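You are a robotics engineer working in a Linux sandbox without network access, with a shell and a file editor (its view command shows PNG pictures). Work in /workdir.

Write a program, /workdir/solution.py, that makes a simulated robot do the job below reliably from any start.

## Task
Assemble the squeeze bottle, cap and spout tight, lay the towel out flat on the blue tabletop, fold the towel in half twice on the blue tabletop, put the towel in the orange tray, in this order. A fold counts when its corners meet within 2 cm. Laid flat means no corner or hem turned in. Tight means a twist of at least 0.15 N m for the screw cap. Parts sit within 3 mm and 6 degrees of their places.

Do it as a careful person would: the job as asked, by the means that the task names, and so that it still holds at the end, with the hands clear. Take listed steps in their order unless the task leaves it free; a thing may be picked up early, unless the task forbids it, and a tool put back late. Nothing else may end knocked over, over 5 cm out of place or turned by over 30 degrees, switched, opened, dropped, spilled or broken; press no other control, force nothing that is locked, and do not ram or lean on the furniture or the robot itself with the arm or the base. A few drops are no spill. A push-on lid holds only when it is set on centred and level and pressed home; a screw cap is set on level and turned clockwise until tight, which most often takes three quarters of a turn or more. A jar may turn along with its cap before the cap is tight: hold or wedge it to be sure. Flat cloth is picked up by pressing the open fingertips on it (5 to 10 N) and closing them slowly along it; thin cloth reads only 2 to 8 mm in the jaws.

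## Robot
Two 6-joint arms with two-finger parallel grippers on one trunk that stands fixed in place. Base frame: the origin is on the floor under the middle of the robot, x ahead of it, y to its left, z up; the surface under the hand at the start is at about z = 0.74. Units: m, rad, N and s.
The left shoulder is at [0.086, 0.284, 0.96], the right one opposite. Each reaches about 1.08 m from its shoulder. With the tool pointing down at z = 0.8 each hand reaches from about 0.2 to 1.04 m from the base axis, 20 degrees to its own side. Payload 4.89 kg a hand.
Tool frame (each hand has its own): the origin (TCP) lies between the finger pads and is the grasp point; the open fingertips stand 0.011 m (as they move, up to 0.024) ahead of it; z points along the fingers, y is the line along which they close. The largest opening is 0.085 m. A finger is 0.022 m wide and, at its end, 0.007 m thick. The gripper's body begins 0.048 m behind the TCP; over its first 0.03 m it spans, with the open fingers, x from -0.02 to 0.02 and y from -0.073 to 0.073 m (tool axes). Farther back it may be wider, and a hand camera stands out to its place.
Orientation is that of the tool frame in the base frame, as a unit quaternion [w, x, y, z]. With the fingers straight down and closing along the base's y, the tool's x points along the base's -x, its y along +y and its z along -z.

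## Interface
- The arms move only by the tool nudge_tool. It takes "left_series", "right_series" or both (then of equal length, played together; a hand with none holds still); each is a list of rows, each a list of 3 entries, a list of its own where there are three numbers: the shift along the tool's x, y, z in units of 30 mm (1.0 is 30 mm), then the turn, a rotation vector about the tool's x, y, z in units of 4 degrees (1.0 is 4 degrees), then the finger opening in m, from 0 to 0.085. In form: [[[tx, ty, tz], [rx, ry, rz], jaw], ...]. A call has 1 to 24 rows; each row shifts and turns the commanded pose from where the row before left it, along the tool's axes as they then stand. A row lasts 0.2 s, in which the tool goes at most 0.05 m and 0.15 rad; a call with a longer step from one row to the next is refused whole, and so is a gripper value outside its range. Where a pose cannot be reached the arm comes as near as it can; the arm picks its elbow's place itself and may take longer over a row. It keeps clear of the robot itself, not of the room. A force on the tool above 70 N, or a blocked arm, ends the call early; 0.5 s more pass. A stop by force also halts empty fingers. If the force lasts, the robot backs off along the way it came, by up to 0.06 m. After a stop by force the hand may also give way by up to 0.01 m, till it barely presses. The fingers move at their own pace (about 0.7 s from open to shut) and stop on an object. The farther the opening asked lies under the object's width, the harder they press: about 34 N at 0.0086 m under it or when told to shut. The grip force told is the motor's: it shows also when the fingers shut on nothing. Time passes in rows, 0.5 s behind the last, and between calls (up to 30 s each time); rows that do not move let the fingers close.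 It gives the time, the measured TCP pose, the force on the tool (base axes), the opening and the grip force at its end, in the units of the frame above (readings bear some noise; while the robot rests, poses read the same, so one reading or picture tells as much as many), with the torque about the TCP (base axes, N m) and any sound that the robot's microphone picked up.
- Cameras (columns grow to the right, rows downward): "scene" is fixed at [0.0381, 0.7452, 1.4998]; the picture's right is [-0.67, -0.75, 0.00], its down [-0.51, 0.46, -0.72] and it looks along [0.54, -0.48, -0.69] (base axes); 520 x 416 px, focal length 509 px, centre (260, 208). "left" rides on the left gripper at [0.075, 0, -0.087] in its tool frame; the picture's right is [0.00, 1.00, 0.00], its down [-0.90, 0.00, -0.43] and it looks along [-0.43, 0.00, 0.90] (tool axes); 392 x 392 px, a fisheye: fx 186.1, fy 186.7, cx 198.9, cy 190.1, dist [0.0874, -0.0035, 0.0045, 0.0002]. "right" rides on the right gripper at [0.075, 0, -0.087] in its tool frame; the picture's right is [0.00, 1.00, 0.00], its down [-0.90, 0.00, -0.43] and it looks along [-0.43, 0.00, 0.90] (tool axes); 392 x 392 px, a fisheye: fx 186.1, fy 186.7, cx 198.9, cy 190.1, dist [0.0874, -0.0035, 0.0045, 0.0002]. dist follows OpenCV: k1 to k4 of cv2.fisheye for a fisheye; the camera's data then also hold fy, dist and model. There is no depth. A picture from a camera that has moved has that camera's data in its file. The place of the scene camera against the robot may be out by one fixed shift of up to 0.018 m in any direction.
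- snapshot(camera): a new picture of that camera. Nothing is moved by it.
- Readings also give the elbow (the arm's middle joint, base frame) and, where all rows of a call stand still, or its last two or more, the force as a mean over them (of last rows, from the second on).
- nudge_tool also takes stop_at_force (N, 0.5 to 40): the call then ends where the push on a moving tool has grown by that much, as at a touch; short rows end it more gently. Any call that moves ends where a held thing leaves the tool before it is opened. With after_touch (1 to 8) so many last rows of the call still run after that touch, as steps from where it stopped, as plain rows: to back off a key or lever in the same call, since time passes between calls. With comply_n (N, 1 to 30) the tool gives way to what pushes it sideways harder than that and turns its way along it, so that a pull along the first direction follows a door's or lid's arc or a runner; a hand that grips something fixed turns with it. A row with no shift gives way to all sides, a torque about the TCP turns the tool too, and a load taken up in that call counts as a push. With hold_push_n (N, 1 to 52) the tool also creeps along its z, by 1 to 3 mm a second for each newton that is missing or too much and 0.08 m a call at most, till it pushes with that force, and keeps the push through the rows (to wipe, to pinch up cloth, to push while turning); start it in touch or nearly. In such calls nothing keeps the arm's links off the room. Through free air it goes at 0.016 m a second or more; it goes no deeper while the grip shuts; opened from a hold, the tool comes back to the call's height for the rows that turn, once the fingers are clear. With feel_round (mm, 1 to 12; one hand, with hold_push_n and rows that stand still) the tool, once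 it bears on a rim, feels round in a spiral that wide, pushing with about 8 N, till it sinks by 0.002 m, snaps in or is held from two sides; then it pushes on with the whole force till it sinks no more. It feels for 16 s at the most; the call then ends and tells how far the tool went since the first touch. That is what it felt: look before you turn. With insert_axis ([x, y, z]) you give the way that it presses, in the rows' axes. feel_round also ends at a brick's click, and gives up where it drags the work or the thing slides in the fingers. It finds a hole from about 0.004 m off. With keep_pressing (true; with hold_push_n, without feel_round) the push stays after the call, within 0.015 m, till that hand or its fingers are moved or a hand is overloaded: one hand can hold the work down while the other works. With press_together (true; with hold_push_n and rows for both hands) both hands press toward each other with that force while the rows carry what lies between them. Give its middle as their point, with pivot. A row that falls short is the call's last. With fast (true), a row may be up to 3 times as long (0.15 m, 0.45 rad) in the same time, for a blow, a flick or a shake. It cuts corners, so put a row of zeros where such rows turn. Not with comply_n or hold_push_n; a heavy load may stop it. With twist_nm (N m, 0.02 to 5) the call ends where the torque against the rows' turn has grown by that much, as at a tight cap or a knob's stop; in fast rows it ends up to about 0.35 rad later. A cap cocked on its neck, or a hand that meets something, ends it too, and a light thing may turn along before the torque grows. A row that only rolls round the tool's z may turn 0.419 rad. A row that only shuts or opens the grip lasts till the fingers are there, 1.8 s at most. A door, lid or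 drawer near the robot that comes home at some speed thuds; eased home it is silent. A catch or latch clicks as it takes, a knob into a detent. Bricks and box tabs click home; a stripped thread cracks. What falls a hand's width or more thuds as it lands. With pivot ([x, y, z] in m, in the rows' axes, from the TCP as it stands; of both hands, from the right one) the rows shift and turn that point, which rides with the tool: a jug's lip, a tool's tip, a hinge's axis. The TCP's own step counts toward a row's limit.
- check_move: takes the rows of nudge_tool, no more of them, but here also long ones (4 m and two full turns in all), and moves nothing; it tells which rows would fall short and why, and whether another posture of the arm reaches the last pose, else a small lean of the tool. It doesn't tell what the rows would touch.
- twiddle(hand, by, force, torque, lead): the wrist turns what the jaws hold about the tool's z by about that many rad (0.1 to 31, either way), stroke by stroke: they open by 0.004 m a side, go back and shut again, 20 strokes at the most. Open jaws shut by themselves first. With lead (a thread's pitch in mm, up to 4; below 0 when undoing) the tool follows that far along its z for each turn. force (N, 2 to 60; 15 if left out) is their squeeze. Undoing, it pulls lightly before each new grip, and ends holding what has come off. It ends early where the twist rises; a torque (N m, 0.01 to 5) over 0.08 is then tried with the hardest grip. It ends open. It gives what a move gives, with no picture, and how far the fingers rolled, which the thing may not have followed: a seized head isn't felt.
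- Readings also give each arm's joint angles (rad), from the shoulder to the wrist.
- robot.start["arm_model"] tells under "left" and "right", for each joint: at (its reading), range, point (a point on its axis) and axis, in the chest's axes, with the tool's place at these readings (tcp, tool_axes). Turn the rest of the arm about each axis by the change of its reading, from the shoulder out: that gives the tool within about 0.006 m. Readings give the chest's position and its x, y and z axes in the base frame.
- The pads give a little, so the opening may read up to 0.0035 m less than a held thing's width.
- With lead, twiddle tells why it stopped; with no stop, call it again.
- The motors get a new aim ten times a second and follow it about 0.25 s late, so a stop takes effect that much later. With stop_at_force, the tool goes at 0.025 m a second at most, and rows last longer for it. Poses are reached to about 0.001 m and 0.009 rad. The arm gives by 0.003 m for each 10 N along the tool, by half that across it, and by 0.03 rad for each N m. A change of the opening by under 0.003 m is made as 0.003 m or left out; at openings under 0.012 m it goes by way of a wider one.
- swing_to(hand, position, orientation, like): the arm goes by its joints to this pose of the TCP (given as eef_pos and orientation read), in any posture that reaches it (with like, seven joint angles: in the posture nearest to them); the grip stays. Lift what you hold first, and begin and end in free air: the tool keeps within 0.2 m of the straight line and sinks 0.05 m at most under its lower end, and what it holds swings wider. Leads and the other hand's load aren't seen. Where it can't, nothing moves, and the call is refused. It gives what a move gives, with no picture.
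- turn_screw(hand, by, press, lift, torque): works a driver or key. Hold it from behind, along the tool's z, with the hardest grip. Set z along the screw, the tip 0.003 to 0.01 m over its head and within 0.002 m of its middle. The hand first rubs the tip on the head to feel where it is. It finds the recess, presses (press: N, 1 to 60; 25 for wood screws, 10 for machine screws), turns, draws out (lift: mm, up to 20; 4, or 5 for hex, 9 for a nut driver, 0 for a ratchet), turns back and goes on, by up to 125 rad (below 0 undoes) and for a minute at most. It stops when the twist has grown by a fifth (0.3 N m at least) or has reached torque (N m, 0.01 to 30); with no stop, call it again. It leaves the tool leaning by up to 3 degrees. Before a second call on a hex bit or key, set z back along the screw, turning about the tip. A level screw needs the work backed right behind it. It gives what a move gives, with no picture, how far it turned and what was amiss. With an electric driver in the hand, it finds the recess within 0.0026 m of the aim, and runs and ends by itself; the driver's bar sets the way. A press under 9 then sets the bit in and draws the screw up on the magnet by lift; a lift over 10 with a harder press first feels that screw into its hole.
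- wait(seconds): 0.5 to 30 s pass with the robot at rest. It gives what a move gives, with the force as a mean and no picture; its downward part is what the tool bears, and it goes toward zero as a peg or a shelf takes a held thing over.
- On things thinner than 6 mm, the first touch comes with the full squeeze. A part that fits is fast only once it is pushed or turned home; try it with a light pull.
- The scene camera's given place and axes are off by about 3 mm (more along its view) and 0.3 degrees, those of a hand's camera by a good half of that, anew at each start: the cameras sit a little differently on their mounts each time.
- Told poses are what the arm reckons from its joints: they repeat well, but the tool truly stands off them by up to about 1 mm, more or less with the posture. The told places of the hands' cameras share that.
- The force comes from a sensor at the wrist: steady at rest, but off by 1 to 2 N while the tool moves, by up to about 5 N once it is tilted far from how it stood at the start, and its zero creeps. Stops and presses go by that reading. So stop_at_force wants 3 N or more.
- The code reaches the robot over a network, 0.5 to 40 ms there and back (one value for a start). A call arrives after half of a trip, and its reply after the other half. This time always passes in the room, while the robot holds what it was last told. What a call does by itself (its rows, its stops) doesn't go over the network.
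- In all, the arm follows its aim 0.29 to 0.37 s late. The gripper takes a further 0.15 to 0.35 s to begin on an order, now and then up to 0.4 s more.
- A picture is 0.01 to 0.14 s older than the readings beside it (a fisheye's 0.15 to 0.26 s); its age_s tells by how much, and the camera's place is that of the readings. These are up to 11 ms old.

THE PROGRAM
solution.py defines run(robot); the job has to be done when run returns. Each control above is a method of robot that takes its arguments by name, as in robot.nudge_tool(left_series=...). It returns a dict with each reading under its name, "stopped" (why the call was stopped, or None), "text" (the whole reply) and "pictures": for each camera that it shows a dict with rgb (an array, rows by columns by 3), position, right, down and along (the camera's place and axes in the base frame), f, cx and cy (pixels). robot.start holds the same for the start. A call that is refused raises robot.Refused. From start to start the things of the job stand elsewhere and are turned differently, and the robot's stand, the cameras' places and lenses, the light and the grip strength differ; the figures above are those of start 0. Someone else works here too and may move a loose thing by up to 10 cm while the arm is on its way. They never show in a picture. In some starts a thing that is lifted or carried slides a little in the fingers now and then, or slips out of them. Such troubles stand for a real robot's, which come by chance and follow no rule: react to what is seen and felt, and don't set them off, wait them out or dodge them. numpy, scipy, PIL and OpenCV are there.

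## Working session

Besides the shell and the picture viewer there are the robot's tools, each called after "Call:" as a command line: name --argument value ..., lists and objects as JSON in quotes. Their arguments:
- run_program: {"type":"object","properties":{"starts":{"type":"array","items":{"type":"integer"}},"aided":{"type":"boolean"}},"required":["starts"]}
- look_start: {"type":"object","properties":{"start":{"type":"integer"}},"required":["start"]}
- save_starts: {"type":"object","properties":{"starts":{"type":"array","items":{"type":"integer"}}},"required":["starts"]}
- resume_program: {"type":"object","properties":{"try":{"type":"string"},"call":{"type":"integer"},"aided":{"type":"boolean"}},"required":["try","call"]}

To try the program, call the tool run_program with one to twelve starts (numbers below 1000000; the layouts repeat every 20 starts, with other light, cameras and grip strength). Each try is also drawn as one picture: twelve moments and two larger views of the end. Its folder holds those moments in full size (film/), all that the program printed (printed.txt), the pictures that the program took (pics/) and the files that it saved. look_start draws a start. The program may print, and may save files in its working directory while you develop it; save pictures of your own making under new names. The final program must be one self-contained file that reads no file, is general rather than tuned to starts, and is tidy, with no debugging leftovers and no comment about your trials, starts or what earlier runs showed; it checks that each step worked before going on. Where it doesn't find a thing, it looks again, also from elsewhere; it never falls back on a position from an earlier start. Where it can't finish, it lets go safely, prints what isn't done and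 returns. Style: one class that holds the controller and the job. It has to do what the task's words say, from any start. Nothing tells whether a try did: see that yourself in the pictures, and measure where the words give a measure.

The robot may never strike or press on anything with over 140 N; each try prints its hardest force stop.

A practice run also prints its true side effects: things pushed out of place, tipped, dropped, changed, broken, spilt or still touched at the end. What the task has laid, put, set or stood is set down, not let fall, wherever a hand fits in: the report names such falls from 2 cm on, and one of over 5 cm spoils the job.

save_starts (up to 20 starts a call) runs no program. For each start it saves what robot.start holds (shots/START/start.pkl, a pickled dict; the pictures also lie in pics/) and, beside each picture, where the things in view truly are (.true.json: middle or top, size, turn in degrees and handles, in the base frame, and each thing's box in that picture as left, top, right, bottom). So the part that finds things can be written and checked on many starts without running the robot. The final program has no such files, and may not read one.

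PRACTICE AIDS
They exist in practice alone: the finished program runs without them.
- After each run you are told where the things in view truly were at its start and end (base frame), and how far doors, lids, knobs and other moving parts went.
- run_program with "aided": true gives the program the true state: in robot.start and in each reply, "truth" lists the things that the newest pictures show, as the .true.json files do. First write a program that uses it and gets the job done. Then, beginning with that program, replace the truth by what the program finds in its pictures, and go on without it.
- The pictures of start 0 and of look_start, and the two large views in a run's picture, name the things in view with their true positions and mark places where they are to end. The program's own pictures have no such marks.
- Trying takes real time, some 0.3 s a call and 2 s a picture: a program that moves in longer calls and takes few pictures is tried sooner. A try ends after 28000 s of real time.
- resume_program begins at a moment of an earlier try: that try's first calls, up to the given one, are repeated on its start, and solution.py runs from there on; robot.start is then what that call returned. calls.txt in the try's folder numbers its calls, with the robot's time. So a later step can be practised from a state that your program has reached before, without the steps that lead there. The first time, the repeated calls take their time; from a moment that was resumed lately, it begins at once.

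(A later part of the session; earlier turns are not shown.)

```bash
cd /workdir && cat src/a_head.py
```

```text
"""Assemble the squeeze bottle, lay the towel out, fold it twice and put it in the tray."""
from types import SimpleNamespace

import cv2
import numpy as np
from scipy.optimize import least_squares
from scipy.spatial.transform import Rotation

HANDS = ("left", "right")
SIDE = {"left": 1.0, "right": -1.0}
UP = np.array([0.0, 0.0, 1.0])
LEFT = np.array([0.0, 1.0])
TABLE = 0.74
OPEN = 0.085
TIPS = 0.024
TRAVEL = TABLE + 0.23
ARM_BASE = {"left": np.array([0.06, 0.42]), "right": np.array([0.06, -0.42])}
TOWEL_LONG, TOWEL_SHORT, MARGIN = 0.435, 0.316, 0.021

# Heights of the bottle's parts where they stand and where they belong.
NECK, SEATED_TUBE, TIGHT_CAP = TABLE + 0.128, TABLE + 0.130, TABLE + 0.140
LOOSE_TUBE, LOOSE_CAP, COLLAR = TABLE + 0.126, TABLE + 0.025, TABLE + 0.062

# Round marks: the radii of a dark middle and of the lighter band round it.
MOUTH = (0.006, 0.009, 0.010, 0.012)
BORE = (0.0, 0.002, 0.004, 0.009)
CAP_HOLE = (0.0, 0.003, 0.005, 0.009)


def unit(v):
    v = np.asarray(v, float)
    return v / np.linalg.norm(v)


def norm(v):
    return float(np.linalg.norm(v))


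def at(xy, z):
    return np.array([xy[0], xy[1], z], float)


def across(v):
    """The plane vector turned a quarter to the left."""
    return np.array([-v[1], v[0]], float)


def heading(v):
    return float(np.arctan2(v[1], v[0]))


def wrap(angle):
    return (angle + np.pi) % (2 * np.pi) - np.pi


def turned(axis, angle):
    return Rotation.from_rotvec(unit(axis) * angle).as_matrix()


def down(yaw=0.0):
    """Tool axes with the fingers down and the camera looking along yaw."""
    return turned(UP, yaw) @ np.diag([-1.0, 1.0, -1.0])


def leaned(axes, toward, angle):
    """The axes with the fingertips swung by angle toward a direction of the plane."""
    return turned([toward[1], -toward[0], 0.0], angle) @ axes


def within_reach(hand, position):
    """The position, drawn in toward the arm's base as far as a hand that points down needs it."""
    offset = position[:2] - ARM_BASE[hand]
    limit = np.sqrt(0.835 - (position[2] - 0.71) ** 2)
    return at(ARM_BASE[hand] + offset * min(1.0, limit / norm(offset)), position[2])


def project(pic, points):
    """Pixels (column, row) of base-frame points in a hand camera's picture."""
    d = np.asarray(points, float) - pic["position"]
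    x, y, z = d @ pic["right"], d @ pic["down"], d @ pic["along"]
    r = np.hypot(x, y) + 1e-12
    t = np.arctan2(r, z)
    s = t * (1 + np.polyval([*pic["dist"][::-1], 0.0], t * t)) / r
    return np.stack([pic["cx"] - 0.5 + pic["f"] * x * s, pic["cy"] - 0.5 + pic["fy"] * y * s], -1)


def unhidden(pic, uv):
    """Which pixels show the room, not the open gripper or the lens's rim."""
    u, v = (uv[..., 0] - pic["cx"]) / pic["f"], (uv[..., 1] - pic["cy"]) / pic["fy"]
    rows, columns = pic["rgb"].shape[:2]
    inside = (uv[..., 0] > 1) & (uv[..., 0] < columns - 2) & (uv[..., 1] > 1) & (uv[..., 1] < rows - 2)
    return inside & (np.hypot(u, v) < 1.15) & ((v < 0.12) | (pic["open"] & (np.abs(u) < 0.3) & (v < 0.56)))


def colours(rgb):
    """Log red over blue, log green over blue and log brightness."""
    log = np.log(rgb.astype(np.float32) + 6)
    return np.stack([log[..., 0] - log[..., 2], log[..., 1] - log[..., 2], log.mean(-1)], -1)


def table_colour(pic):
    """The colour of the tabletop, which is the bluest large thing in any view."""
    c = colours(cv2.GaussianBlur(pic["rgb"], (0, 0), 1.5))[::2, ::2].reshape(-1, 3)
    c = c[c[:, 2] > 4.3]
    return np.median(c[c[:, 0] < np.percentile(c[:, 0], 8) + 0.12], axis=0)


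def plan_view(pic, centre, half, cell, z=TABLE):
    """The picture laid on a level plane, with its colours relative to the tabletop's."""
    steps = half - (np.arange(round(2 * half / cell)) + 0.5) * cell
    xy = np.stack(np.meshgrid(centre[0] + steps, centre[1] + steps, indexing="ij"), -1)
    uv = project(pic, np.dstack([xy, np.full(xy.shape[:2], z)])).astype(np.float32)
    rgb = cv2.remap(cv2.GaussianBlur(pic["rgb"], (0, 0), 0.6), uv[..., 0], uv[..., 1], cv2.INTER_LINEAR)
    warm, green, light = np.moveaxis(colours(rgb) - table_colour(pic), -1, 0)
    seen = unhidden(pic, uv)
    return SimpleNamespace(
        xy=xy, cell=cell, eye=pic["position"], rgb=rgb, seen=seen, warm=warm, green=green, light=light,
        blue=seen & (warm < 0.2) & (green < 0.3) & (light > -0.9),
        red=seen & (warm - green > 0.6) & (green < 0.48),
        orange=seen & (warm > 0.9) & (green > 0.52),
        yellow=seen & (warm > 0.65) & (green > 0.62 * warm),
        cap=seen & (green - warm > 0.3))


def sample(view, image, points):
    """The values of an image of a plan view at points of the plane."""
    index = np.round((view.xy[0, 0] - points) / view.cell).astype(int).clip(0, len(image) - 1)
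    return image[index[..., 0], index[..., 1]]


def band_kernel(cell, inner, outer, sector=None):
    """A filter that averages over a ring, or over one eighth of it."""
    steps = np.arange(-round(outer / cell), round(outer / cell) + 1) * cell
    x, y = np.meshgrid(steps, steps, indexing="ij")
    kernel = (np.hypot(x, y) >= inner) & (np.hypot(x, y) <= outer)
    if sector is not None and inner > 0:
        kernel &= np.abs(wrap(np.arctan2(y, x) - sector * np.pi / 4)) <= np.pi / 8
    return (kernel / kernel.sum()).astype(np.float32)


def band_mean(view, image, inner, outer, sector=None):
    return cv2.filter2D(image.astype(np.float32), -1, band_kernel(view.cell, inner, outer, sector))


def peaks(view, score, least, apart=0.03):
    """The places where a score is highest, best first."""
    score, found = score.copy(), []
    while score.max() > least and len(found) < 3:
        found.append(view.xy.reshape(-1, 2)[score.argmax()])
        score[np.linalg.norm(view.xy - found[-1], axis=-1) < apart] = least
    return found


def find_mark(pic, guess, z, radii, reach):
    """The middle of a round mark at height z within reach of a guess, or None."""
    view = plan_view(pic, guess, reach + 0.015, 0.0004, z)
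    inner, outer = (np.array([band_mean(view, view.light, *band, k) for k in range(8)]) for band in (radii[:2], radii[2:]))
    contrast = np.sort(outer - inner, axis=0)
    if radii is CAP_HOLE:
        coloured = band_mean(view, view.cap, 0.004, 0.014) > 0.6
    else:
        coloured = band_mean(view, view.seen & (np.abs(view.warm - 0.36) < 0.14), 0.0, 0.0105) > 0.9
    even = (contrast[:3].mean(0) - 2 * outer.std(0)) * (coloured & (np.linalg.norm(view.xy - guess, axis=-1) < reach))
    if even.max() < 0.19:
        return None
    near = np.linalg.norm(view.xy - view.xy.reshape(-1, 2)[even.argmax()], axis=-1) < 0.003
    score = contrast.mean(0)[near]
    return np.average(view.xy[near], axis=0, weights=(score - 0.7 * score.max()).clip(0))


def find_spout(pic, guess, reach):
    """The middle of the spout's collar and the heading of its nozzle, seen from straight above, or None."""
    view = plan_view(pic, guess, reach + 0.03, 0.0004, COLLAR)
    stout = band_mean(view, view.yellow, 0.0, 0.0065) * (band_mean(view, view.cap, 0.0, 0.02) < 0.02)
    stout[np.linalg.norm(view.xy - guess, axis=-1) > reach] = 0
    if stout.max() < 0.7:
        return None
    spout = blob(view.yellow, stout == stout.max())
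    stem = view.xy[spout & (stout > 0.9 * stout.max())].mean(0)
    nozzle = view.xy[spout & (np.linalg.norm(view.xy - stem, axis=-1) > 0.009)]
    if len(nozzle) < 30:
        return None
    along = unit(nozzle.mean(0) - stem)
    back = np.percentile((view.xy[spout] - stem) @ along, 0.7)
    return stem + (back + 0.006) * along, heading(along)


def bottle_likeness(pic, places):
    """How well the picture fits a bottle that stands at each of the places, and where it can tell."""
    rows, columns = pic["rgb"].shape[:2]
    warm = (colours(cv2.GaussianBlur(pic["rgb"], (0, 0), 0.6)) - table_colour(pic))[..., 0]
    white, blue = np.abs(warm - 0.36) < 0.14, warm < 0.2
    ray = places - pic["position"][:2]
    side = ray[..., ::-1] * [-1, 1] / (np.linalg.norm(ray, axis=-1, keepdims=True) + 1e-9)

    def share(mask, spots):
        uv = np.array([project(pic, np.dstack([places + offset * side, np.full(places.shape[:2], TABLE + z)]))
                       for offset, z in spots])
        hit = mask[uv[..., 1].round().astype(int).clip(0, rows - 1), uv[..., 0].round().astype(int).clip(0, columns - 1)]
        return hit.mean(0), unhidden(pic, uv).all(0)

    inside, seen = share(white, [(s * 0.022, z) for s in (-1, 0, 1) for z in (0.003, 0.03, 0.09)] + [(0, 0.11), (0, 0.127)])
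    beside, _ = share(blue, [(s * 0.037, z) for s in (-1, 1) for z in (0.003, 0.03, 0.06, 0.09)])
    return inside ** 3 * (0.3 + 0.7 * beside), seen


def disc(size):
    size = max(1, round(size)) | 1
    return cv2.getStructuringElement(cv2.MORPH_ELLIPSE, (size, size))


def opened(mask, size):
    return cv2.morphologyEx(mask.astype(np.uint8), cv2.MORPH_OPEN, disc(size)) > 0


def grown(mask, size):
    return cv2.dilate(mask.astype(np.uint8), disc(size)) > 0


def filled(mask):
    outlines, _ = cv2.findContours(mask.astype(np.uint8), cv2.RETR_EXTERNAL, cv2.CHAIN_APPROX_NONE)
    return cv2.drawContours(np.zeros(mask.shape, np.uint8), outlines, -1, 1, -1) > 0


def blob(mask, weight):
    """The connected part of mask that holds the most of weight; empty if none holds any."""
    count, labels = cv2.connectedComponents(mask.astype(np.uint8))
    score = np.bincount(labels[mask & weight], minlength=count)
    return (labels == score.argmax()) & mask


def outline(view, mask):
    """The points round a connected mask, in order."""
    lines, _ = cv2.findContours(mask.astype(np.uint8), cv2.RETR_EXTERNAL, cv2.CHAIN_APPROX_NONE)
    line = max(lines, key=len)[:, 0]
    return view.xy[line[:, 1], line[:, 0]]


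def farthest(points, direction, depth=0.001):
    """The middle of the points that lie farthest along a direction."""
    reach = points @ unit(direction)
    best = points[reach.argmax()]
    return points[(reach >= reach.max() - depth) & (np.linalg.norm(points - best, axis=1) < 0.02)].mean(0)


def fit_line(points):
    middle = points.mean(0)
    return middle, np.linalg.svd(points - middle, full_matrices=False)[2][0]


def fit_box(points):
    """Middle, long axis, length and width of the smallest rectangle round the points."""
    (x, y), (a, b), angle = cv2.minAreaRect((points * 1000).astype(np.float32))
    axis = np.array([np.cos(np.radians(angle)), np.sin(np.radians(angle))])
    return np.array([x, y]) / 1000, axis if a >= b else across(axis), max(a, b) / 1000, min(a, b) / 1000



def inside(box, points, margin=0.0):
    offset = points - box.middle
    return (np.abs(offset @ box.axis) < box.length / 2 + margin) & (np.abs(offset @ across(box.axis)) < box.width / 2 + margin)


def behind(view, box):
    """Where a box that stands on the table covers a plan view."""
    shares = np.linspace(0, box.height / (view.eye[2] - TABLE), 3)
    return np.any([inside(box, view.xy + (view.eye[:2] - view.xy) * s, 0.004) for s in shares], axis=0)


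def profiles(towel, first, last, image, inset, sense):
    """An image read along lines that cross the way from first to last, and how far to its right (sense 1) each reading lies."""
    along = unit(last - first)
    steps, offsets = np.arange(inset, norm(last - first) - inset, 0.004), np.arange(-0.5, 0.5, 0.001)
    points = first + steps[:, None, None] * along + sense * offsets[None, :, None] * across(along)
    return sample(towel.view, image, points), offsets


def chords(towel, first, last, image, inset, sense):
    """How long the towel is across the way from first to last, at each step of that way."""
    return profiles(towel, first, last, image, inset, sense)[0].sum(1) * 0.001


def hem_margins(towel, right, left, end):
    """The width of the white margin outside the stripe, all along the near (-1) or far (1) hem."""
    (cloth, offsets), (stripe, _) = (profiles(towel, right, left, image, 0.006, -end) for image in (towel.mask, towel.stripes))
    hem, edge = (np.where(image & (offsets > -0.07), offsets, -1.0).max(1) for image in (cloth, stripe))
    return np.where(edge > -1, hem - edge, 0.0)


def stripe_ends(towel):
    """A spot just inside the right and the left end of each piece of stripe that shows."""
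    count, labels = cv2.connectedComponents(towel.stripes.astype(np.uint8))
    for label in range(1, count):
        points = towel.view.xy[labels == label]
        middle, along = fit_line(points)
        reach = (points - middle) @ along * np.copysign(1, along[1])
        yield [points[s * reach > (s * reach).max() - 0.024].mean(0) for s in (-1, 1)]
```

```bash
cd /workdir && cat src/b_motion.py src/c_survey.py
```

```text
class Job:
    """The controller of both arms and the steps of the job."""

    def __init__(self, robot):
        self.robot = robot
        self.now = robot.start
        self.jaw = {h: OPEN if self.width(h) > 0.08 else 0.0 for h in HANDS}
        self.mount = {h: np.zeros(3) for h in HANDS}
        self.map = None
        self.edge = None
        self.places = {}

    # ---- readings and motion ----

    def call(self, name, **arguments):
        reply = getattr(self.robot, name)(**arguments)
        if "left_eef_pos" in reply:
            self.now = reply
        return reply

    def pos(self, hand):
        return np.array(self.now[hand + "_eef_pos"], float)

    def axes(self, hand):
        return Rotation.from_quat(np.roll(self.now[hand + "_orientation"], -1)).as_matrix()

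    def width(self, hand):
        return self.now[hand + "_grip_width"]

    def force(self, hand):
        return np.array(self.now[hand + "_force"], float)

    def picture(self, hand):
        pic = dict(self.call("snapshot", camera=hand)["pictures"][hand], open=self.width(hand) > 0.08)
        pic["position"] = pic["position"] + self.axes(hand) @ self.mount[hand]
        return pic

    def rows(self, hand, poses):
        """The rows that lead from the hand's present pose through (position, axes, jaw) poses."""
        p, r = self.pos(hand), self.axes(hand)
        rows = []
        for q, s, jaw in poses:
            turn = Rotation.from_matrix(r.T @ s).as_rotvec() / np.radians(4)
            rows.append([(r.T @ (q - p) / 0.03).tolist(), turn.tolist(), float(jaw)])
            p, r = q, s
        return rows

    def sampled(self, stations, step, turn):
        """Stations ({hand: (position, axes, jaw)}, any of them None to keep it) cut into rows' worth of poses."""
        last = {h: (self.pos(h), self.axes(h), self.jaw[h]) for h in HANDS if any(h in s for s in stations)}
        poses = []
        for station in stations:
            goal = {h: tuple(old if new is None else np.asarray(new, float)
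                             for old, new in zip(last[h], (*station.get(h, ()), None, None, None))) for h in last}
            spin = {h: [Rotation.from_matrix(pose[h][1] @ down().T).as_rotvec() for pose in (last, goal)] for h in last}
            length = max(max(norm(goal[h][0] - last[h][0]) / step, norm(spin[h][1] - spin[h][0]) / turn) for h in last)
            count = max(1, int(np.ceil(length - 1e-6)))
            for t in np.arange(1, count + 1) / count:
                poses.append({h: ((1 - t) * last[h][0] + t * goal[h][0],
                                  Rotation.from_rotvec((1 - t) * spin[h][0] + t * spin[h][1]).as_matrix() @ down(),
                                  goal[h][2]) for h in last})
            last = goal
        return poses

    def play(self, series, **options):
        """Run {hand: rows}. True if a touch or twist that was asked for ended it; any other stop is an error."""
        stopped = self.call("nudge_tool", **{h + "_series": rows for h, rows in series.items()}, **options)["stopped"]
        self.jaw.update({h: rows[-1][2] for h, rows in series.items()})
        if stopped and "asked" not in stopped:
            raise RuntimeError(stopped)
        return bool(stopped)

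    def miss(self, station):
        return max(max(norm(self.pos(h) - p), 0.05 * Rotation.from_matrix(self.axes(h).T @ r).magnitude())
                   for h, (p, r, _) in station.items())

    def move(self, *stations, step=0.04, turn=0.115, rest=0, within=0.005, **options):
        """Go through the stations in straight lines. True if a touch that was asked for ended it."""
        poses = self.sampled(stations, step, turn)
        poses += poses[-1:] * rest
        for first in range(0, len(poses), 24):
            part = poses[first:first + 24]
            if self.play({h: self.rows(h, [p[h] for p in part]) for h in part[0]}, **options):
                return True
            if self.miss(part[-1]) > within:
                self.call("wait", seconds=0.5)
            if self.miss(part[-1]) > 0.03:
                raise RuntimeError("a pose is out of reach")
        if self.miss(poses[-1]) > within:
            mend = self.sampled(poses[-1:] * 2, step, turn)[:24]
            if self.play({h: self.rows(h, [p[h] for p in mend]) for h in mend[0]}, **options):
                return True
            if self.miss(poses[-1]) > 0.012:
                raise RuntimeError("a pose is out of reach")
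        return False

    def go(self, hand, position=None, axes=None, jaw=None, **options):
        return self.move({hand: (position, axes, jaw)}, **options)

    def shift(self, hand, by, **options):
        return self.go(hand, self.pos(hand) + by, **options)

    def stand(self, hand, jaws, **options):
        """Rows that only set the fingers."""
        return self.play({hand: [[[0, 0, 0], [0, 0, 0], float(w)] for w in jaws]}, **options)

    def lower(self, hand, z, force=4, step=0.003):
        """Go straight down to z at most. True if the hand met something."""
        return self.go(hand, at(self.pos(hand), z), step=step, stop_at_force=force)

    def can_reach(self, *stations):
        """Whether the arms get through the stations in straight lines."""
        series = {h + "_series": self.rows(h, [(*s[h][:2], self.jaw[h]) for s in stations]) for h in stations[0]}
        return "fall short" not in self.call("check_move", **series)["text"]

    def rise(self, height, hands=HANDS):
        low = {h: (within_reach(h, at(self.pos(h), height)),) for h in hands if self.pos(h)[2] < height - 0.005}
        if low:
            self.move(low, step=0.03)

    def travel(self, hand, position, axes, jaw=None, height=TRAVEL, **options):
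        """Go up, across and down to a pose."""
        level = max(height, position[2])
        self.move({hand: (within_reach(hand, at(self.pos(hand), max(level, self.pos(hand)[2]))),)},
                  {hand: (within_reach(hand, at(position, level)), axes, jaw)}, {hand: (position,)}, rest=1, **options)

    def parked(self, hand):
        return np.array([0.40, SIDE[hand] * 0.52, TABLE + 0.30]), down(), OPEN

    # ---- the table as a whole ----

    def survey(self, hands=HANDS):
        """Look over the table from high up: its bare top, its front edge, the tray and where the parts may be."""
        self.rise(TABLE + 0.30, hands)
        pics = []
        for x, y in ((0.52, 0.44), (0.76, 0.54), (0.72, 0.22)):
            self.move({h: (np.array([x, SIDE[h] * y, TABLE + 0.35]), down()) for h in hands}, rest=1)
            pics += [self.picture(h) for h in hands]
        if "right" in hands:
            self.go("right", *self.parked("right"))
            self.places["tray"] = self.find_tray(pics)
        self.read_table(pics)

    def read_table(self, pics):
        views = [plan_view(pic, (0.7, 0.0), 0.85, 0.0025) for pic in pics]
        view = views[0]
        bare = opened(np.any([v.blue for v in views], axis=0), 3)
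        bare = blob(bare, bare)
        x, y = view.xy[..., 0], view.xy[..., 1]
        edge = float(np.median(np.where(bare, x, 9.0).min(0)[bare.any(0)]))
        top = (x > edge + 0.008) & (y > y[bare].min() + 0.015) & (y < y[bare].max() - 0.015)
        view.things = opened(top & ~bare, 3)
        self.map, self.edge = view, edge
        small = top & (band_mean(view, opened(view.things, 0.11 / view.cell), 0.0, 0.03) < 0.75)
        small &= np.linalg.norm(view.xy - ARM_BASE["left"], axis=-1) < 0.92
        around = small * band_mean(view, bare, 0.025, 0.055)
        uncapped = self.agreed(pics, COLLAR, "cap", 0.02) < 0.01
        self.leads = {"cap": peaks(view, self.agreed(pics, LOOSE_CAP, "cap", 0.014) * around.clip(0) ** 0.5, 0.15),
                      "spout": peaks(view, self.agreed(pics, COLLAR, "yellow", 0.007) * around * uncapped, 0.03)}
        coarse = SimpleNamespace(xy=view.xy[::2, ::2])
        likeness, seen = np.array([bottle_likeness(pic, coarse.xy) for pic in pics]).swapaxes(0, 1)
        covered = small & (band_mean(view, view.things, 0.0, 0.02) > 0.8)
        alone = covered * band_mean(view, bare, 0.04, 0.06).clip(0) ** 0.5
        self.leads["bottle"] = peaks(coarse, (likeness * seen).sum(0) / (seen.sum(0) + 0.5) * alone[::2, ::2], 0.25)

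    def agreed(self, pics, z, colour, radius):
        """The share of a colour round each place at height z, as the pictures that show the place agree on it."""
        views = [plan_view(pic, (0.7, 0.0), 0.85, 0.0025, z) for pic in pics]
        shares = np.array([band_mean(v, getattr(v, colour), 0.0, radius) for v in views])
        return (shares.clip(0) ** 0.5).sum(0) ** 2 / (np.sum([v.seen for v in views], axis=0) + 0.5) ** 2

    def find_tray(self, pics):
        """The middle of the tray and the direction of its long side."""
        views = [plan_view(pic, (0.7, 0.0), 0.85, 0.0025, TABLE + 0.035) for pic in pics]
        votes = np.sum([v.orange for v in views], axis=0)
        against = np.sum([v.blue for v in views], axis=0)
        mask = opened((votes > 0) & (against == 0), 5)
        mask = blob(mask, mask)
        middle, axis, length, width = fit_box(views[0].xy[mask]) if mask.any() else (None, None, 0, 0)
        if width < 0.18:
            raise RuntimeError("the tray is not in sight")
        return SimpleNamespace(middle=middle, axis=axis * np.sign(axis[0]), length=length, width=width, height=0.035)

    def lane(self):
        """The y of the strip beside the tray where the towel is worked on."""
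        tray = self.places["tray"]
        rim = tray.middle[1] + (abs(tray.axis[0]) * tray.width + abs(tray.axis[1]) * tray.length) / 2
        return rim + TOWEL_LONG / 2 + 0.022

    def room(self, *ignored):
        """The distance of each place from the nearest thing, leaving out what lies in the (middle, radius) discs."""
        free = ~self.map.things
        for middle, radius in ignored:
            free |= np.linalg.norm(self.map.xy - middle, axis=-1) < radius
        return cv2.distanceTransform(free.astype(np.uint8), cv2.DIST_L2, 5) * self.map.cell

    def mark(self, middle, radius, taken):
        self.map.things[np.linalg.norm(self.map.xy - middle, axis=-1) < radius] = taken

    def roomy_axes(self, spot, radius):
        """Downward axes that keep the fingers and the camera clear of whatever stands round a spot."""
        room = self.room((spot, radius))
        hand = np.array([[0, 0.035], [0, -0.035], [0, 0.06], [0, -0.06], [-0.05, 0], [-0.075, 0.015], [-0.075, -0.015], [-0.095, 0]])

        def cost(yaw):
            clear = sample(self.map, room, spot + hand @ turned(UP, yaw)[:2, :2].T)
            return ((0.04 - clear).clip(0) ** 2).sum() + 2e-5 * abs(yaw)

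        return down(min(np.radians(np.arange(-135, 136, 15)), key=cost))
```

```bash
cd /workdir && cat src/d_bottle.py
```

```text
    # ---- finding the bottle's parts ----

    def look_at(self, name, guess):
        """Look closely near a guess with the left hand. The part's place, or None if it isn't there."""
        hand = "left"
        if name == "spout":
            self.travel(hand, within_reach(hand, at(guess, TRAVEL - 0.04) - [0, 0.075, 0]), down(-np.pi / 2))
            found = find_spout(self.picture(hand), guess, 0.05)
            if found is None:
                return None
            self.nozzle = found[1]
            return found[0]
        z, radii, height = {"bottle": (NECK, MOUTH, 0.09), "tube": (LOOSE_TUBE, BORE, 0.09), "cap": (LOOSE_CAP, CAP_HOLE, 0.17),
                            "seated tube": (SEATED_TUBE, BORE, 0.11), "tight cap": (TIGHT_CAP, CAP_HOLE, 0.10)}[name]
        self.travel(hand, within_reach(hand, at(guess, z + height) + [0.015, 0, 0]), down())
        return find_mark(self.picture(hand), guess, z, radii, 0.03)

    def pinpoint(self, name, guess):
        """The part's place, looked at again until it lies where the camera was aimed."""
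        for _ in range(3):
            place = self.look_at(name, guess)
            if place is None or norm(place - guess) < 0.006:
                return place
            guess = place
        return place

    def locate(self, name, hands=HANDS):
        """Find a part where it was last seen, else look over the table again."""
        key = {"seated tube": "bottle", "tight cap": "bottle"}.get(name, name)
        for _ in range(3):
            if name == "tube":
                spout = self.locate("spout", hands)
                guesses = [spout - 0.046 * np.array([np.cos(self.nozzle), np.sin(self.nozzle)])]
            else:
                guesses = self.leads[key]
            for guess in guesses:
                place = self.pinpoint(name, guess)
                if place is not None:
                    self.leads[key] = [place]
                    return place
            self.survey(hands)
        raise RuntimeError(f"the {name} is not in sight")

    def calibrate(self, neck):
        """Find how the left camera truly sits, from views of the bottle's mouth with the wrist turned."""
        hand, lines, seen = "left", [], []
        for yaw, ahead in ((np.pi / 2, 0.0), (0.0, 0.075), (-np.pi / 2, 0.0)):
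            self.go(hand, at(neck, NECK + 0.09) - ahead * down(yaw)[:, 0], down(yaw), rest=2)
            pic = self.picture(hand)
            place = find_mark(pic, neck, NECK, MOUTH, 0.01)
            if place is None:
                return
            slope = (place - pic["position"][:2]) / (pic["position"][2] - NECK)
            lines.append(np.hstack([np.eye(2), -np.column_stack([np.eye(2), slope]) @ self.axes(hand)]))
            seen.append(place)
        solution = np.linalg.lstsq(np.vstack(lines), np.concatenate(seen), rcond=None)[0]
        if norm(solution[2:]) < 0.008:
            self.mount[hand] = self.mount[hand] + solution[2:]
            self.leads["bottle"] = [solution[:2]]

    # ---- the bottle ----

    def grasp(self, place, z, axes, size, squeeze=0.0):
        """Take a standing part of that size from above with the left hand, the TCP at height z."""
        hand = "left"
        self.travel(hand, at(place, z + 0.035), axes, size + 0.018, height=min(TRAVEL, self.pos(hand)[2]), within=0.0006)
        if self.lower(hand, z, step=0.005):
            raise RuntimeError("the fingers met something on the way down")
        self.go(hand, at(place, z), axes, within=0.0005)
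        self.stand(hand, [size + 0.006, squeeze, squeeze])
        self.expect_grip(size)

    def expect_grip(self, size):
        if abs(self.width("left") - size) > 0.003:
            raise RuntimeError("the part is not in the fingers")

    def release(self, size):
        self.stand("left", [size + 0.016] * 2)
        self.rise(TRAVEL, ["left"])

    def work_spot(self, bottle):
        """A place for the bottle near the front edge, off the towel's lane and with room for both hands."""
        room = self.room((bottle, 0.05))
        spots = np.array([(self.edge + x, self.lane() + y) for x in (0.06, 0.08, 0.10, 0.12) for y in np.arange(0.32, 0.52, 0.01)])

        def cost(spot):
            behind = spot - np.outer([0.08, 0.12, 0.16], unit(spot - ARM_BASE["right"]))
            return (30 * max(0.0, 0.11 - sample(self.map, room, spot)) + 3 * (0.04 - sample(self.map, room, behind)).clip(0).sum()
                    + 10 * max(0.0, norm(spot - ARM_BASE["right"]) - 1.04) + spot[1] + 0.5 * spot[0])

        return min(spots, key=cost)

    def place_bottle(self):
        hand = "left"
        bottle = self.locate("bottle")
        spot = self.work_spot(bottle)
        if norm(spot - bottle) > 0.02:
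            way = sample(self.map, self.room((bottle, 0.05)), np.linspace(bottle, spot, 60))
            grip = NECK + 0.01
            carry = grip + (0.012 if way.min() > 0.04 else 0.15)
            self.grasp(bottle, grip, self.roomy_axes(bottle, 0.05), 0.0246)
            self.move({hand: (at(bottle, carry),)}, {hand: (at(spot, carry),)}, {hand: (at(spot, grip + 0.012),)}, step=0.025, rest=1)
            self.lower(hand, grip - 0.006, force=3)
            self.release(0.0246)
            self.mark(bottle, 0.05, False)
            self.mark(spot, 0.035, True)
            self.leads["bottle"] = [spot]
            bottle = self.locate("bottle")
        self.calibrate(bottle)

    def fit_tube(self):
        hand = "left"
        tube = self.locate("tube")
        self.grasp(tube, LOOSE_TUBE + 0.019, down(), 0.0236, squeeze=0.018)
        neck = self.leads["bottle"][0]
        self.go(hand, at(tube, NECK + 0.165), step=0.015)
        self.go(hand, at(neck, NECK + 0.165) + [0.03, 0, 0], step=0.03, rest=2)
        seen = find_mark(self.picture(hand), neck, NECK, MOUTH, 0.03)
        if seen is None:
            raise RuntimeError("the bottle has moved")
        neck = neck if norm(seen - neck) < 0.0015 else seen
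        self.go(hand, at(neck, NECK + 0.15), down(), within=0.0005, rest=1)
        self.go(hand, at(neck, NECK + 0.045), step=0.005, stop_at_force=3)
        self.go(hand, at(neck, NECK + 0.04), down(), within=0.0005)
        self.lower(hand, NECK + 0.018, step=0.002)
        self.release(0.0236)
        self.locate("seated tube")

    def hold_axes(self, bottle):
        toward = unit(bottle - ARM_BASE["right"])
        return leaned(down(heading(toward)), toward, np.radians(60))

    def hold_bottle(self, bottle):
        """Steady the bottle from the side with the right hand."""
        axes = self.hold_axes(bottle)
        grip = at(bottle, TABLE + 0.06) - 0.008 * axes[:, 2]
        before = grip - 0.07 * at(unit(axes[:2, 2]), 0)
        self.move({"right": (before + 0.15 * UP, axes, OPEN)}, {"right": (before,)}, rest=1)
        if self.go("right", grip, step=0.005, stop_at_force=4):
            raise RuntimeError("the holding hand met something")
        self.stand("right", [0.07, 0.06, 0.05, 0.05])
        if self.width("right") < 0.051:
            raise RuntimeError("the bottle is not in the holding hand")

    def free_bottle(self):
        back = -0.07 * at(unit(self.axes("right")[:2, 2]), 0)
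        self.stand("right", [0.06, OPEN, OPEN])
        self.move({"right": (self.pos("right") + back,)}, {"right": (self.pos("right") + back + 0.15 * UP,)}, step=0.02)
        self.go("right", *self.parked("right"))

    def fit_cap(self):
        hand = "left"
        cap = self.locate("cap")
        self.grasp(cap, LOOSE_CAP + 0.008, self.roomy_axes(cap, 0.025), 0.0328)
        self.mark(cap, 0.025, False)
        self.hold_bottle(self.locate("seated tube"))
        neck = self.locate("seated tube", ["left"])
        self.go(hand, at(neck, NECK + 0.043), down(), within=0.0005, rest=1)
        self.lower(hand, NECK + 0.015, step=0.002)
        self.stand(hand, [0.0] * 4, hold_push_n=6)
        self.play({hand: [[[0, 0, 0], [0, 0, 2.0], 0.0]] * 8}, hold_push_n=6, twist_nm=0.3)
        reply = self.call("twiddle", hand=hand, by=20, force=15, torque=0.25, lead=3)
        self.release(0.034)

    def fit_spout(self):
        hand = "left"
        stem = self.locate("spout", ["left"])
        self.grasp(stem, COLLAR + 0.017, down(self.nozzle), 0.0127)
        self.shift(hand, 0.02 * UP, step=0.004)
        hole = self.locate("tight cap", ["left"])
        self.go(hand, at(hole, TIGHT_CAP + 0.044), down(), within=0.0004, rest=1)
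        self.lower(hand, TIGHT_CAP + 0.02, step=0.002)
        for push in (8, 16, 24):
            self.stand(hand, [0.0] * 6, hold_push_n=push)
        self.shift(hand, 0.008 * UP, step=0.002, within=1)
        self.release(0.0127)
```

```bash
cd /workdir && cat src/e_towel.py; cat dev/over.py dev/bt.py dev/tw.py dev/y7.py dev/sum.sh
```

```text
    # ---- seeing the towel ----

    def see_towel(self, centre, in_tray=False):
        """Look down on the towel: its outline, its box and the four points farthest toward the box's corners."""
        hand, other = ("right", "left") if centre[1] < self.lane() + 0.15 else ("left", "right")
        self.rise(TABLE + 0.17)
        self.move({hand: (within_reach(hand, at(centre, TABLE + 0.28) + [0.075, 0, 0]), down(), OPEN), other: self.parked(other)}, rest=1)
        view = plan_view(self.picture(hand), centre, 0.40, 0.001)
        depth = view.xy[..., 0] - self.edge
        pale = view.seen & (depth > 0.003) & (depth < 0.45) & (view.warm > 0.19) & (view.green < 0.5) & ~grown(view.orange, 4)
        for name, box in self.places.items():
            pale &= inside(box, view.xy) if in_tray and name == "tray" else ~behind(view, box)
        mask = filled(blob(opened(pale, 4), opened(view.red, 5)))
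        if mask.sum() < 5000:
            return None
        rim = outline(view, mask)
        middle, axis, _, _ = fit_box(rim)
        axis = max(axis, across(axis), key=lambda a: abs(a[1]))
        left = axis * np.sign(axis[1])
        far = -across(left)
        corners = {(i, j): farthest(rim, i * far + j * left) for i in (-1, 1) for j in (-1, 1)}
        return SimpleNamespace(view=view, mask=mask, stripes=opened(view.red & mask, 9), middle=middle, left=left, far=far, corners=corners)

    def find_towel(self):
        """See the towel from above its middle, wherever it lies."""
        for aside in (0.0, 0.3, -0.3):
            centre = np.array([self.edge + 0.18, self.lane() + aside])
            towel = self.see_towel(centre)
            if towel is not None and (abs(towel.middle - centre) > [0.06, 0.1]).any():
                towel = self.see_towel(towel.middle)
            if towel is not None:
                return towel
        raise RuntimeError("the towel is not in sight")

    def hems_at_fault(self, towel):
        """Which of the near (-1) and far (1) hems keep the towel from lying flat; None if more than that is wrong."""
        c = towel.corners
        lengths = chords(towel, c[-1, -1], c[1, -1], towel.mask, 0.01, 1)
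        depths = chords(towel, c[-1, -1], c[-1, 1], towel.mask, 0.01, -1)
        margins = {end: hem_margins(towel, c[end, -1], c[end, 1], end) for end in (-1, 1)}
        self.note("flat", lengths.min(), lengths.max(), depths.min(), depths.max(), [(m.min().round(3), m.max().round(3)) for m in margins.values()])
        if lengths.min() < TOWEL_LONG - 0.02 or depths.min() < TOWEL_SHORT - 0.11:
            return None
        faults = [end for end in (-1, 1) if margins[end].min() < MARGIN - 0.005]
        cramped = lengths.min() < TOWEL_LONG - 0.009 or depths.min() < TOWEL_SHORT - 0.009
        if not faults and (cramped or min(c[-1, -1][0], c[-1, 1][0]) < self.edge + 0.018):
            return [-1]
        return faults

    def note(self, *a):
        pass

    # ---- handling cloth ----

    def pair(self, middle, left, half, height):
        """A station with the hands side by side along left, shutting across it, the fingertips at that height.

        The cameras stand outward, and hands that are close together lean apart.
        """
        lean = np.clip(2.3 * (0.12 - half), 0.0, 0.25)
        axes = {h: leaned(down(heading(-SIDE[h] * left)), -SIDE[h] * left, lean) for h in HANDS}
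        return {h: (at(middle + SIDE[h] * half * left, TABLE + height) - TIPS * r[:, 2], r) for h, r in axes.items()}

    def between(self, right, left):
        """A station with the fingertips on the table at two spots."""
        return self.pair((left + right) / 2, unit(left - right), norm(left - right) / 2, 0.0)

    def in_lane(self, depth):
        return np.array([self.edge + depth, self.lane()])

    def half_span(self):
        tips = [self.pos(h) + TIPS * self.axes(h)[:, 2] for h in HANDS]
        return norm(tips[0] - tips[1]) / 2

    def press(self, station, opening):
        """Bring the fingertips down on the cloth at a station that has them on the table."""
        self.move({h: (at(p, max(self.pos(h)[2], TABLE + 0.1)), r, opening) for h, (p, r) in station.items()},
                  {h: (p + 0.025 * UP,) for h, (p, r) in station.items()}, rest=1, within=0.002)
        self.move({h: (p + 0.004 * UP, r) for h, (p, r) in station.items()}, step=0.005, stop_at_force=5)

    def pinch(self, station, opening=0.04, push=7):
        """Press the open fingers on the cloth and shut them along it."""
        self.press(station, opening)
        jaws = [*[opening] * 5, *np.arange(opening, 0.001, -0.005), 0, 0, 0]
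        self.play({h: [[[0, 0, 0], [0, 0, 0], float(w)] for w in jaws] for h in station}, hold_push_n=push)
        self.expect_cloth(station)

    def expect_cloth(self, hands):
        if any(self.width(h) < 0.001 for h in hands):
            raise RuntimeError("the towel is not in the fingers")

    def let_go(self, hands, outward, opening=0.045):
        """Open the fingers away from the cloth's body and lift them off."""
        start = {h: self.pos(h) for h in hands}
        self.move(*[{h: (start[h] + at(outward, 0) * w / 2, None, w) for h in hands} for w in (0.014, 0.024, 0.034, opening)], rest=3)
        self.move({h: (self.pos(h) + 0.08 * UP,) for h in hands}, step=0.02)

    def lay(self, station, start, end, length, step=0.014):
        """Lay down cloth that hangs by that length: its lower end is set down and dragged, and the rest follows.

        station(middle, height) places the hands; they go from start to end and let go there.
        """
        way, spare = unit(end - start), norm(end - start) - length
        self.move(station(start, length + 0.03), step=0.025, rest=4)
        self.expect_cloth(station(start, length))
        self.move(station(start + 0.01 * way, length + 0.01), station(start + 0.06 * way, length - 0.02),
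                  station(start + (0.06 + spare) * way, length - 0.04), station(end - 0.015 * way, 0.022), station(end, 0.008), step=step)
        self.let_go(list(station(end, 0.0)), way)

    def set_down(self):
        """After a mishap, put whatever cloth is still held down in the lane and open the hands."""
        holding = [h for h in HANDS if 0.001 < self.width(h) < 0.02 and self.pos(h)[2] > TABLE + 0.05]
        idle = [h for h in HANDS if h not in holding]
        for hand in idle:
            self.stand(hand, [0.05] * 2)
        self.rise(TABLE + 0.17, idle)
        if len(holding) == 2:
            half = self.half_span()
            self.move(self.pair(self.in_lane(0.08), LEFT, half, 0.2), self.pair(self.in_lane(0.28), LEFT, half, 0.012), step=0.02)
        elif holding:
            hand, side = holding[0], SIDE[holding[0]] * LEFT
            self.go(idle[0], *self.parked(idle[0]))
            self.move({hand: (at(self.in_lane(0.18) - 0.08 * side, TABLE + 0.33), down(heading(-side)))},
                      {hand: (at(self.in_lane(0.18) + 0.2 * side, TABLE + TIPS + 0.012),)}, step=0.02)
        if holding:
            self.let_go(holding, (0, 0))

    # ---- laying the towel out ----

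    def lay_out(self):
        """Hang, drag and slide the towel until it lies flat in the lane."""
        slides, end = 0, 1
        for attempt in range(20):
            towel = self.find_towel()
            faults = self.hems_at_fault(towel)
            if faults == []:
                return towel
            try:
                if faults and slides < 3:
                    slides += 1
                    self.slide(towel, -faults[0])
                else:
                    slides = 0
                    end = self.hang_out(towel, -end, attempt)
            except RuntimeError as error:
                self.note("mishap", error)
                self.set_down()
        raise RuntimeError("the towel does not lie flat")

    def choose_hem(self, towel, end, attempt):
        """Two spots to hang the towel by, right one first, and whether they lie at its near (-1) or far (1) side."""
        whole = {}
        for right, left in stripe_ends(towel):
            if norm(left - right) > TOWEL_LONG - 0.055 and min(right[0], left[0]) > self.edge + 0.035:
                whole[int(np.sign((towel.middle - right) @ across(left - right)))] = right, left
        if whole:
            end = end if end in whole else -end
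            return *whole[end], end
        view = towel.view
        usable = view.xy[..., 0] > self.edge + 0.04
        aside = 0.8 + 0.4 * np.sin(2.0 * attempt)
        for area, ahead in ((towel.stripes & ~grown(~view.red, 7), end), (~grown(~towel.mask, 31), end), (~grown(~towel.mask, 31), 0)):
            points = view.xy[area & usable]
            if len(points):
                right, left = farthest(points, (ahead, -aside), 0.01), farthest(points, (0.6 * ahead, 1), 0.01)
                if norm(left - right) > 0.11:
                    break
        return right, left, end

    def hang_out(self, towel, end, attempt):
        """Hang the towel by two spots, pull them taut and lay it down with them at its near or far end."""
        right, left, end = self.choose_hem(towel, end, attempt)
        self.note("hang", end, right, left)
        self.pinch(self.between(right, left), 0.04 if norm(left - right) > 0.35 else 0.045 + 0.005 * (attempt % 3))
        length = TOWEL_SHORT - 0.052
        middle = self.in_lane(0.2)
        self.move({h: (self.pos(h) + 0.05 * UP,) for h in HANDS}, self.pair(middle, LEFT, self.half_span() - 0.005, length + 0.04), step=0.03, rest=1)
        self.move(self.pair(middle, LEFT, TOWEL_LONG / 2 + 0.01, length + 0.04), step=0.003, stop_at_force=3)
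        half = self.half_span() - 0.002
        self.note("span", half)
        start, stop = (0.31, -0.012) if end < 0 else (0.0, 0.31)
        self.lay(lambda p, height: self.pair(p, LEFT, half, height), self.in_lane(start), self.in_lane(stop), length, step=0.02)
        return end

    def slide(self, towel, end):
        """Press shut fingers on the corners of one hem and draw the towel that way, which unrolls what trails."""
        c = towel.corners
        along = unit(c[end, 1] - c[end, -1])
        station = self.between(*[c[end, s] + 0.03 * end * across(along) - s * 0.016 * along for s in (-1, 1)])
        half = norm(station["left"][0] - station["right"][0]) / 2 + 0.002
        goal = self.pair(self.in_lane(TOWEL_SHORT + 0.008 if end > 0 else 0.022), LEFT, half, 0.0)
        self.note("slide", end)
        self.press(station, 0.0)
        self.play({h: [[[0, 0, 0], [0, 0, 0], 0.0]] * 4 for h in HANDS}, hold_push_n=4)
        ways = {h: self.axes(h).T @ at(goal[h][0] - station[h][0], 0) for h in HANDS}
        count = int(np.clip(max(map(norm, ways.values())) / 0.006, 1, 24))
        self.play({h: [[(ways[h] / count / 0.03).tolist(), [0, 0, 0], 0.0]] * count for h in HANDS}, hold_push_n=4)
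        self.move({h: (self.pos(h) + 0.05 * UP,) for h in HANDS}, step=0.02)

    # ---- folding ----

    def fold_lengthwise(self, towel):
        """Lift the towel along its middle so that the halves hang together, and lay them down."""
        c = towel.corners
        right, left = ((c[-1, s] + c[1, s]) / 2 for s in (-1, 1))
        middle, along, half = (left + right) / 2, unit(left - right), norm(left - right) / 2 - 0.012
        self.pinch(self.pair(middle, along, half, 0.0))
        length = TOWEL_SHORT / 2 - 0.018
        self.move(self.pair(middle, along, half, length + 0.03), step=0.015)
        self.lay(lambda p, height: self.pair(p, LEFT, half + 0.001, height), self.in_lane(0.03), self.in_lane(0.225), length)

    def fold_across(self, towel, opening=0.04, bias=0.0045):
        """Lift the strip across its middle, turn it a quarter in the air and lay it down."""
        half, length, home = 0.059, TOWEL_LONG / 2 - opening / 2, self.in_lane(0.04)
        for sense in (1, -1):
            middle = np.mean(list(towel.corners.values()), axis=0) + 0.005 * towel.far + sense * bias * towel.left
            angle = np.pi / 2 - sense * (np.pi / 2 - max(0.02, np.arctan2(sense * towel.far[1], towel.far[0])))
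            lines = [np.array([np.cos(a), np.sin(a)]) for a in np.linspace(angle, np.pi / 2, 7)]
            approach = [self.pair(middle, LEFT, 0.2, 0.15), self.pair(middle, lines[0], 0.1, 0.12)]
            grip = self.pair(middle, lines[0], half, 0.0)
            turn = [self.pair(p, line, half, length + 0.04) for p, line in zip(np.linspace(middle, home, 7), lines)]
            if self.can_reach(*approach, grip, *turn):
                break
        self.note("sense", sense)
        self.move(*approach)
        self.pinch(grip, opening, 8)
        self.move(*turn, step=0.015, turn=0.08)
        self.lay(lambda p, height: self.pair(p, LEFT, half, height + 0.003), home, self.in_lane(0.3), length)

    def put_in_tray(self, towel):
        """Take the folded towel by the middle of its last crease and lay it in the tray."""
        hand, tray = "right", self.places["tray"]
        c = towel.corners
        crease, along = (c[1, 1] + c[1, -1]) / 2, unit(c[1, 1] - c[1, -1])
        self.pinch({hand: (at(crease + 0.018 * across(along), TABLE + TIPS), down(heading(along)))}, 0.055, 9)
        length, axes = TOWEL_LONG / 2 - 0.04, down(heading(across(tray.axis)))
        start, end = tray.middle - 0.115 * tray.axis, tray.middle + 0.085 * tray.axis
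        self.move({hand: (at(crease + 0.1 * across(along), TABLE + TIPS + length),)},
                  {hand: (at(crease + 0.12 * across(along), TABLE + TIPS + length + 0.07),)},
                  {hand: (at(start, TABLE + TIPS + length + 0.07), axes)}, step=0.015)
        self.lay(lambda p, height: {hand: (at(p, TABLE + TIPS + 0.006 + height), axes)}, start, end, length)


import pickle, sys, time, traceback
LOG = open("log.txt", "w")
NAMES = {"bottle": "squeeze bottle", "tube": "dip tube", "cap": "screw cap", "spout": "spout", "seated tube": "dip tube", "tight cap": "screw cap"}


def log(*a):
    print(*[np.round(x, 4).tolist() if isinstance(x, (np.ndarray, float)) else x for x in a], file=LOG, flush=True)


class Dev(Job):
    n = 0
    truth = {}
    calls = 0
    last = {}

    def call(self, name, **a):
        r = super().call(name, **a)
        self.calls += 1
        for t in r.get("truth") or []:
            self.truth[t["name"]] = t
        if name not in ("snapshot", "check_move"):
            extra = [l for l in r["text"].split("\n") if not l.startswith(("left_", "right_", "time", "chest", "left joints", "right joints", "truth", "stops so"))]
            print(self.calls, name, "t=%.1f" % r["time"], {k: v for k, v in a.items() if "series" not in k},
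                  *["| %s %s F%s T%s w%.4f" % (h[0], r[h + "_eef_pos"], r[h + "_force"], r[h + "_wrist_torque"], r[h + "_grip_width"]) for h in HANDS if h + "_series" in a or a.get("hand") == h or name == "wait"],
                  extra, file=open("trace.txt", "a"))
            for l in extra:
                if l.startswith("heard"): log("  ", self.calls, l)
        return r

    def picture(self, hand):
        pic = super().picture(hand)
        pickle.dump(dict(pic=pic, truth=dict(self.truth), hand=hand, pos=self.pos(hand), axes=self.axes(hand), edge=self.edge), open("p%03d.pkl" % self.calls, "wb"))
        for n in ("squeeze bottle", "dip tube", "screw cap", "spout", "dip tube holder"):
            t = self.truth.get(n)
            if t:
                c = np.array(t["centre"]); old = self.last.get(n)
                if old is not None and (norm(c - old[0]) > 0.0018 or abs(t["tilt"] - old[1]) > 1):
                    rel = self.axes("left").T @ (c - self.pos("left"))
                    log("     ", self.calls, n, c, "tilt", t["tilt"], *(("inhand", (rel * 1000).round(1)) if norm(rel) < 0.09 and self.width("left") < 0.04 else ()))
                    old = None
                if old is None: self.last[n] = (c, t["tilt"])
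        return pic

    def locate(self, name, *a, **k):
        p = super().locate(name, *a, **k)
        t = self.truth.get(NAMES[name])
        if t:
            c = np.array(t["centre"][:2]); y = np.radians(t["yaw"])
            if name == "spout": c = c - 0.0085 * np.array([np.cos(y), np.sin(y)])
            log(" locate", self.calls, name, "err", ((p - c) * 1000).round(1), round(np.degrees(self.nozzle - y)) if name == "spout" else "")
        return p

    def survey(self, *a, **k):
        super().survey(*a, **k)
        log(" survey", self.calls, "edge", self.edge, "tray", self.places["tray"].middle, {k: np.round(v, 3).tolist() for k, v in self.leads.items()})
        cv2.imwrite("things%03d.png" % self.calls, self.map.things.astype(np.uint8) * 255)

    def calibrate(self, *a):
        super().calibrate(*a)
        log(" mount", self.mount["left"] * 1000)

    def draw(self, view, name, pts=(), rim=None, text="", crop=None, corners=True):
        o = view.rgb[..., ::-1].copy()
        px = lambda p: (int((view.xy[0, 0, 1] - p[1]) / view.cell), int((view.xy[0, 0, 0] - p[0]) / view.cell))
        if rim is not None:
            for p in rim[::4]: o[px(p)[1], px(p)[0]] = (0, 255, 255)
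        for p in pts: cv2.drawMarker(o, px(p), (255, 0, 0), cv2.MARKER_CROSS, 12, 1)
        if "towel" in self.truth and corners:
            for p in self.truth["towel"]["own_corners"]: cv2.circle(o, px(p), 4, (0, 200, 0), 1)
        if crop: o = o[crop[0]:-crop[0], crop[1]:-crop[1]].copy()
        cv2.putText(o, text, (130, 14), 0, 0.45, (0, 255, 255))
        cv2.imwrite(name + ".png", o)


def helpers(j, h="left"):
    last = {}
    def tell(tag):
        pic = j.picture(h)
        cv2.imwrite("s%03d_%s.png" % (j.calls, tag), pic["rgb"][..., ::-1])
        log(tag, j.calls, "pos", j.pos(h), "w", j.width(h), "F", j.force(h), "T", j.now["left_wrist_torque"], "q6", j.now["left_joint angles"][-1], j.now.get("stopped") or "")
        for n in ("squeeze bottle", "dip tube", "screw cap", "spout", "dip tube holder"):
            t = j.truth.get(n)
            if t:
                d = [v for k, v in t.items() if k not in ("name", "box", "size")]
                if last.get(n) != d: log("     ", n, d)
                last[n] = d
    def exact(p, R, jaw=None):
        j.go(h, p, R, jaw, rest=2)
        if norm(j.pos(h) - p) > 0.0004: j.go(h, p, R, rest=2)
    return tell, exact


class Tw(Dev):
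    def setup(self):
        T = {t["name"]: t for t in self.robot.start["truth"]}
        self.truth.update(T)
        if "blue tabletop" not in T or "tray" not in T:
            self.call("snapshot", camera="scene")
            T = self.truth
        tx, ty, _ = T["blue tabletop"]["top"]
        self.edge = tx - 0.36
        self.places["tray"] = SimpleNamespace(middle=np.array([tx - .11, ty - .365]), axis=np.array([1., 0]), length=.3, width=.225, height=.035)
        if "dip tube holder" in T:
            t = T["dip tube holder"]; y = np.radians(t["yaw"])
            self.places["holder"] = SimpleNamespace(middle=np.array(t["centre"][:2]), axis=np.array([np.cos(y), np.sin(y)]), length=.084, width=.052, height=.05)

    def note(self, *a):
        log("  ", self.calls, *a)

    def see_towel(self, *a, **k):
        t = super().see_towel(*a, **k)
        if t:
            tr = self.truth.get("towel")
            c = t.corners
            text = ""
            if tr:
                own = np.array(tr["own_corners"])
                gaps = [round(norm(own[i] - own[k]) * 1000) for i in range(4) for k in range(i) if norm(own[i] - own[k]) < .1]
                text = "%s %s %s" % (tr.get("lies_open"), tr.get("top_z"), gaps)
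                log("see", self.calls, "t", round(self.now["time"]), text, ((own - own.mean(0)) * 1000).round().astype(int).tolist() if len(gaps) == 6 else own[:, 2])
            self.draw(t.view, "m%03d" % self.calls, c.values(), None, text, (195, 110))
        return t

    def pinch(self, station, *a, **k):
        try:
            super().pinch(station, *a, **k)
        finally:
            log("  pinch", self.calls, [(h[0], self.width(h)) for h in station])

    def shot(self, tag=""):
        pic = self.call("snapshot", camera="scene")["pictures"]["scene"]
        cv2.imwrite("s%03d%s.png" % (self.calls, tag), pic["rgb"][..., ::-1])


def guarded(j, f):
    try:
        f()
    except Exception:
        log('EXC', traceback.format_exc().split(chr(10))[-2], [f.name + ':%d' % f.lineno for f in traceback.extract_tb(sys.exc_info()[2])]); j.shot()


def peek(j, hand, spot, toward, tag, dist=0.07):
    R = leaned(down(heading(toward)), toward, np.radians(35))
    p = at(spot, TABLE + 0.06) - at(toward, 0) * dist
    j.move({hand: (at(p, TABLE + 0.15), R, OPEN)}, {hand: (p,)}, rest=1)
    pic = j.picture(hand)
    cv2.imwrite("k%03d%s.png" % (j.calls, tag), pic["rgb"][..., ::-1])
    log(" peek", tag, j.calls, j.now["time"], j.truth["towel"]["own_corners"], j.truth["towel"]["top_z"])


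class T2(Tw):
    def tr(self, tag):
        self.shot(tag)
        log(tag, self.pos("right"), self.width("left"), self.width("right"), (np.array(self.truth["towel"]["own_corners"]) * 1000).round().astype(int).tolist())

    def draw_over_edge(self, *a):
        self.tr("a")
        super().draw_over_edge(*a)

    def lay(self, *a):
        self.tr("b")
        super().lay(*a)
        self.tr("c")


def run(robot):
    j = T2(robot); j.setup()
    def f():
        home = np.array([j.edge + .18, j.lane()])
        t = j.see_towel(home)
        j.fold_across(t)
        t = j.see_towel(home); j.tr("d")
        j.put_in_tray(t)
        t = j.see_towel(j.places["tray"].middle, in_tray=True); j.tr("e")
    guarded(j, f)
#!/bin/bash
for d in runs/$1_start*; do echo "== ${d##*start}: $(grep -E 'inhand|EXC|heard|survey|END' $d/log.txt | tail -n +2 | sed -E 's/\[0\.[0-9]+, -?0\.[0-9]+, 0\.[0-9]+\] tilt/t/; s/ +/ /g; s/dip tube/tube/; s/screw cap/cap/; s/inhand //; s/^END.*/END/; s/(survey [0-9]+).*/\1/' | grep -v ', 7[345]\.[0-9]\]' | cut -c1-150 | tr '\n' ';')"; done
```

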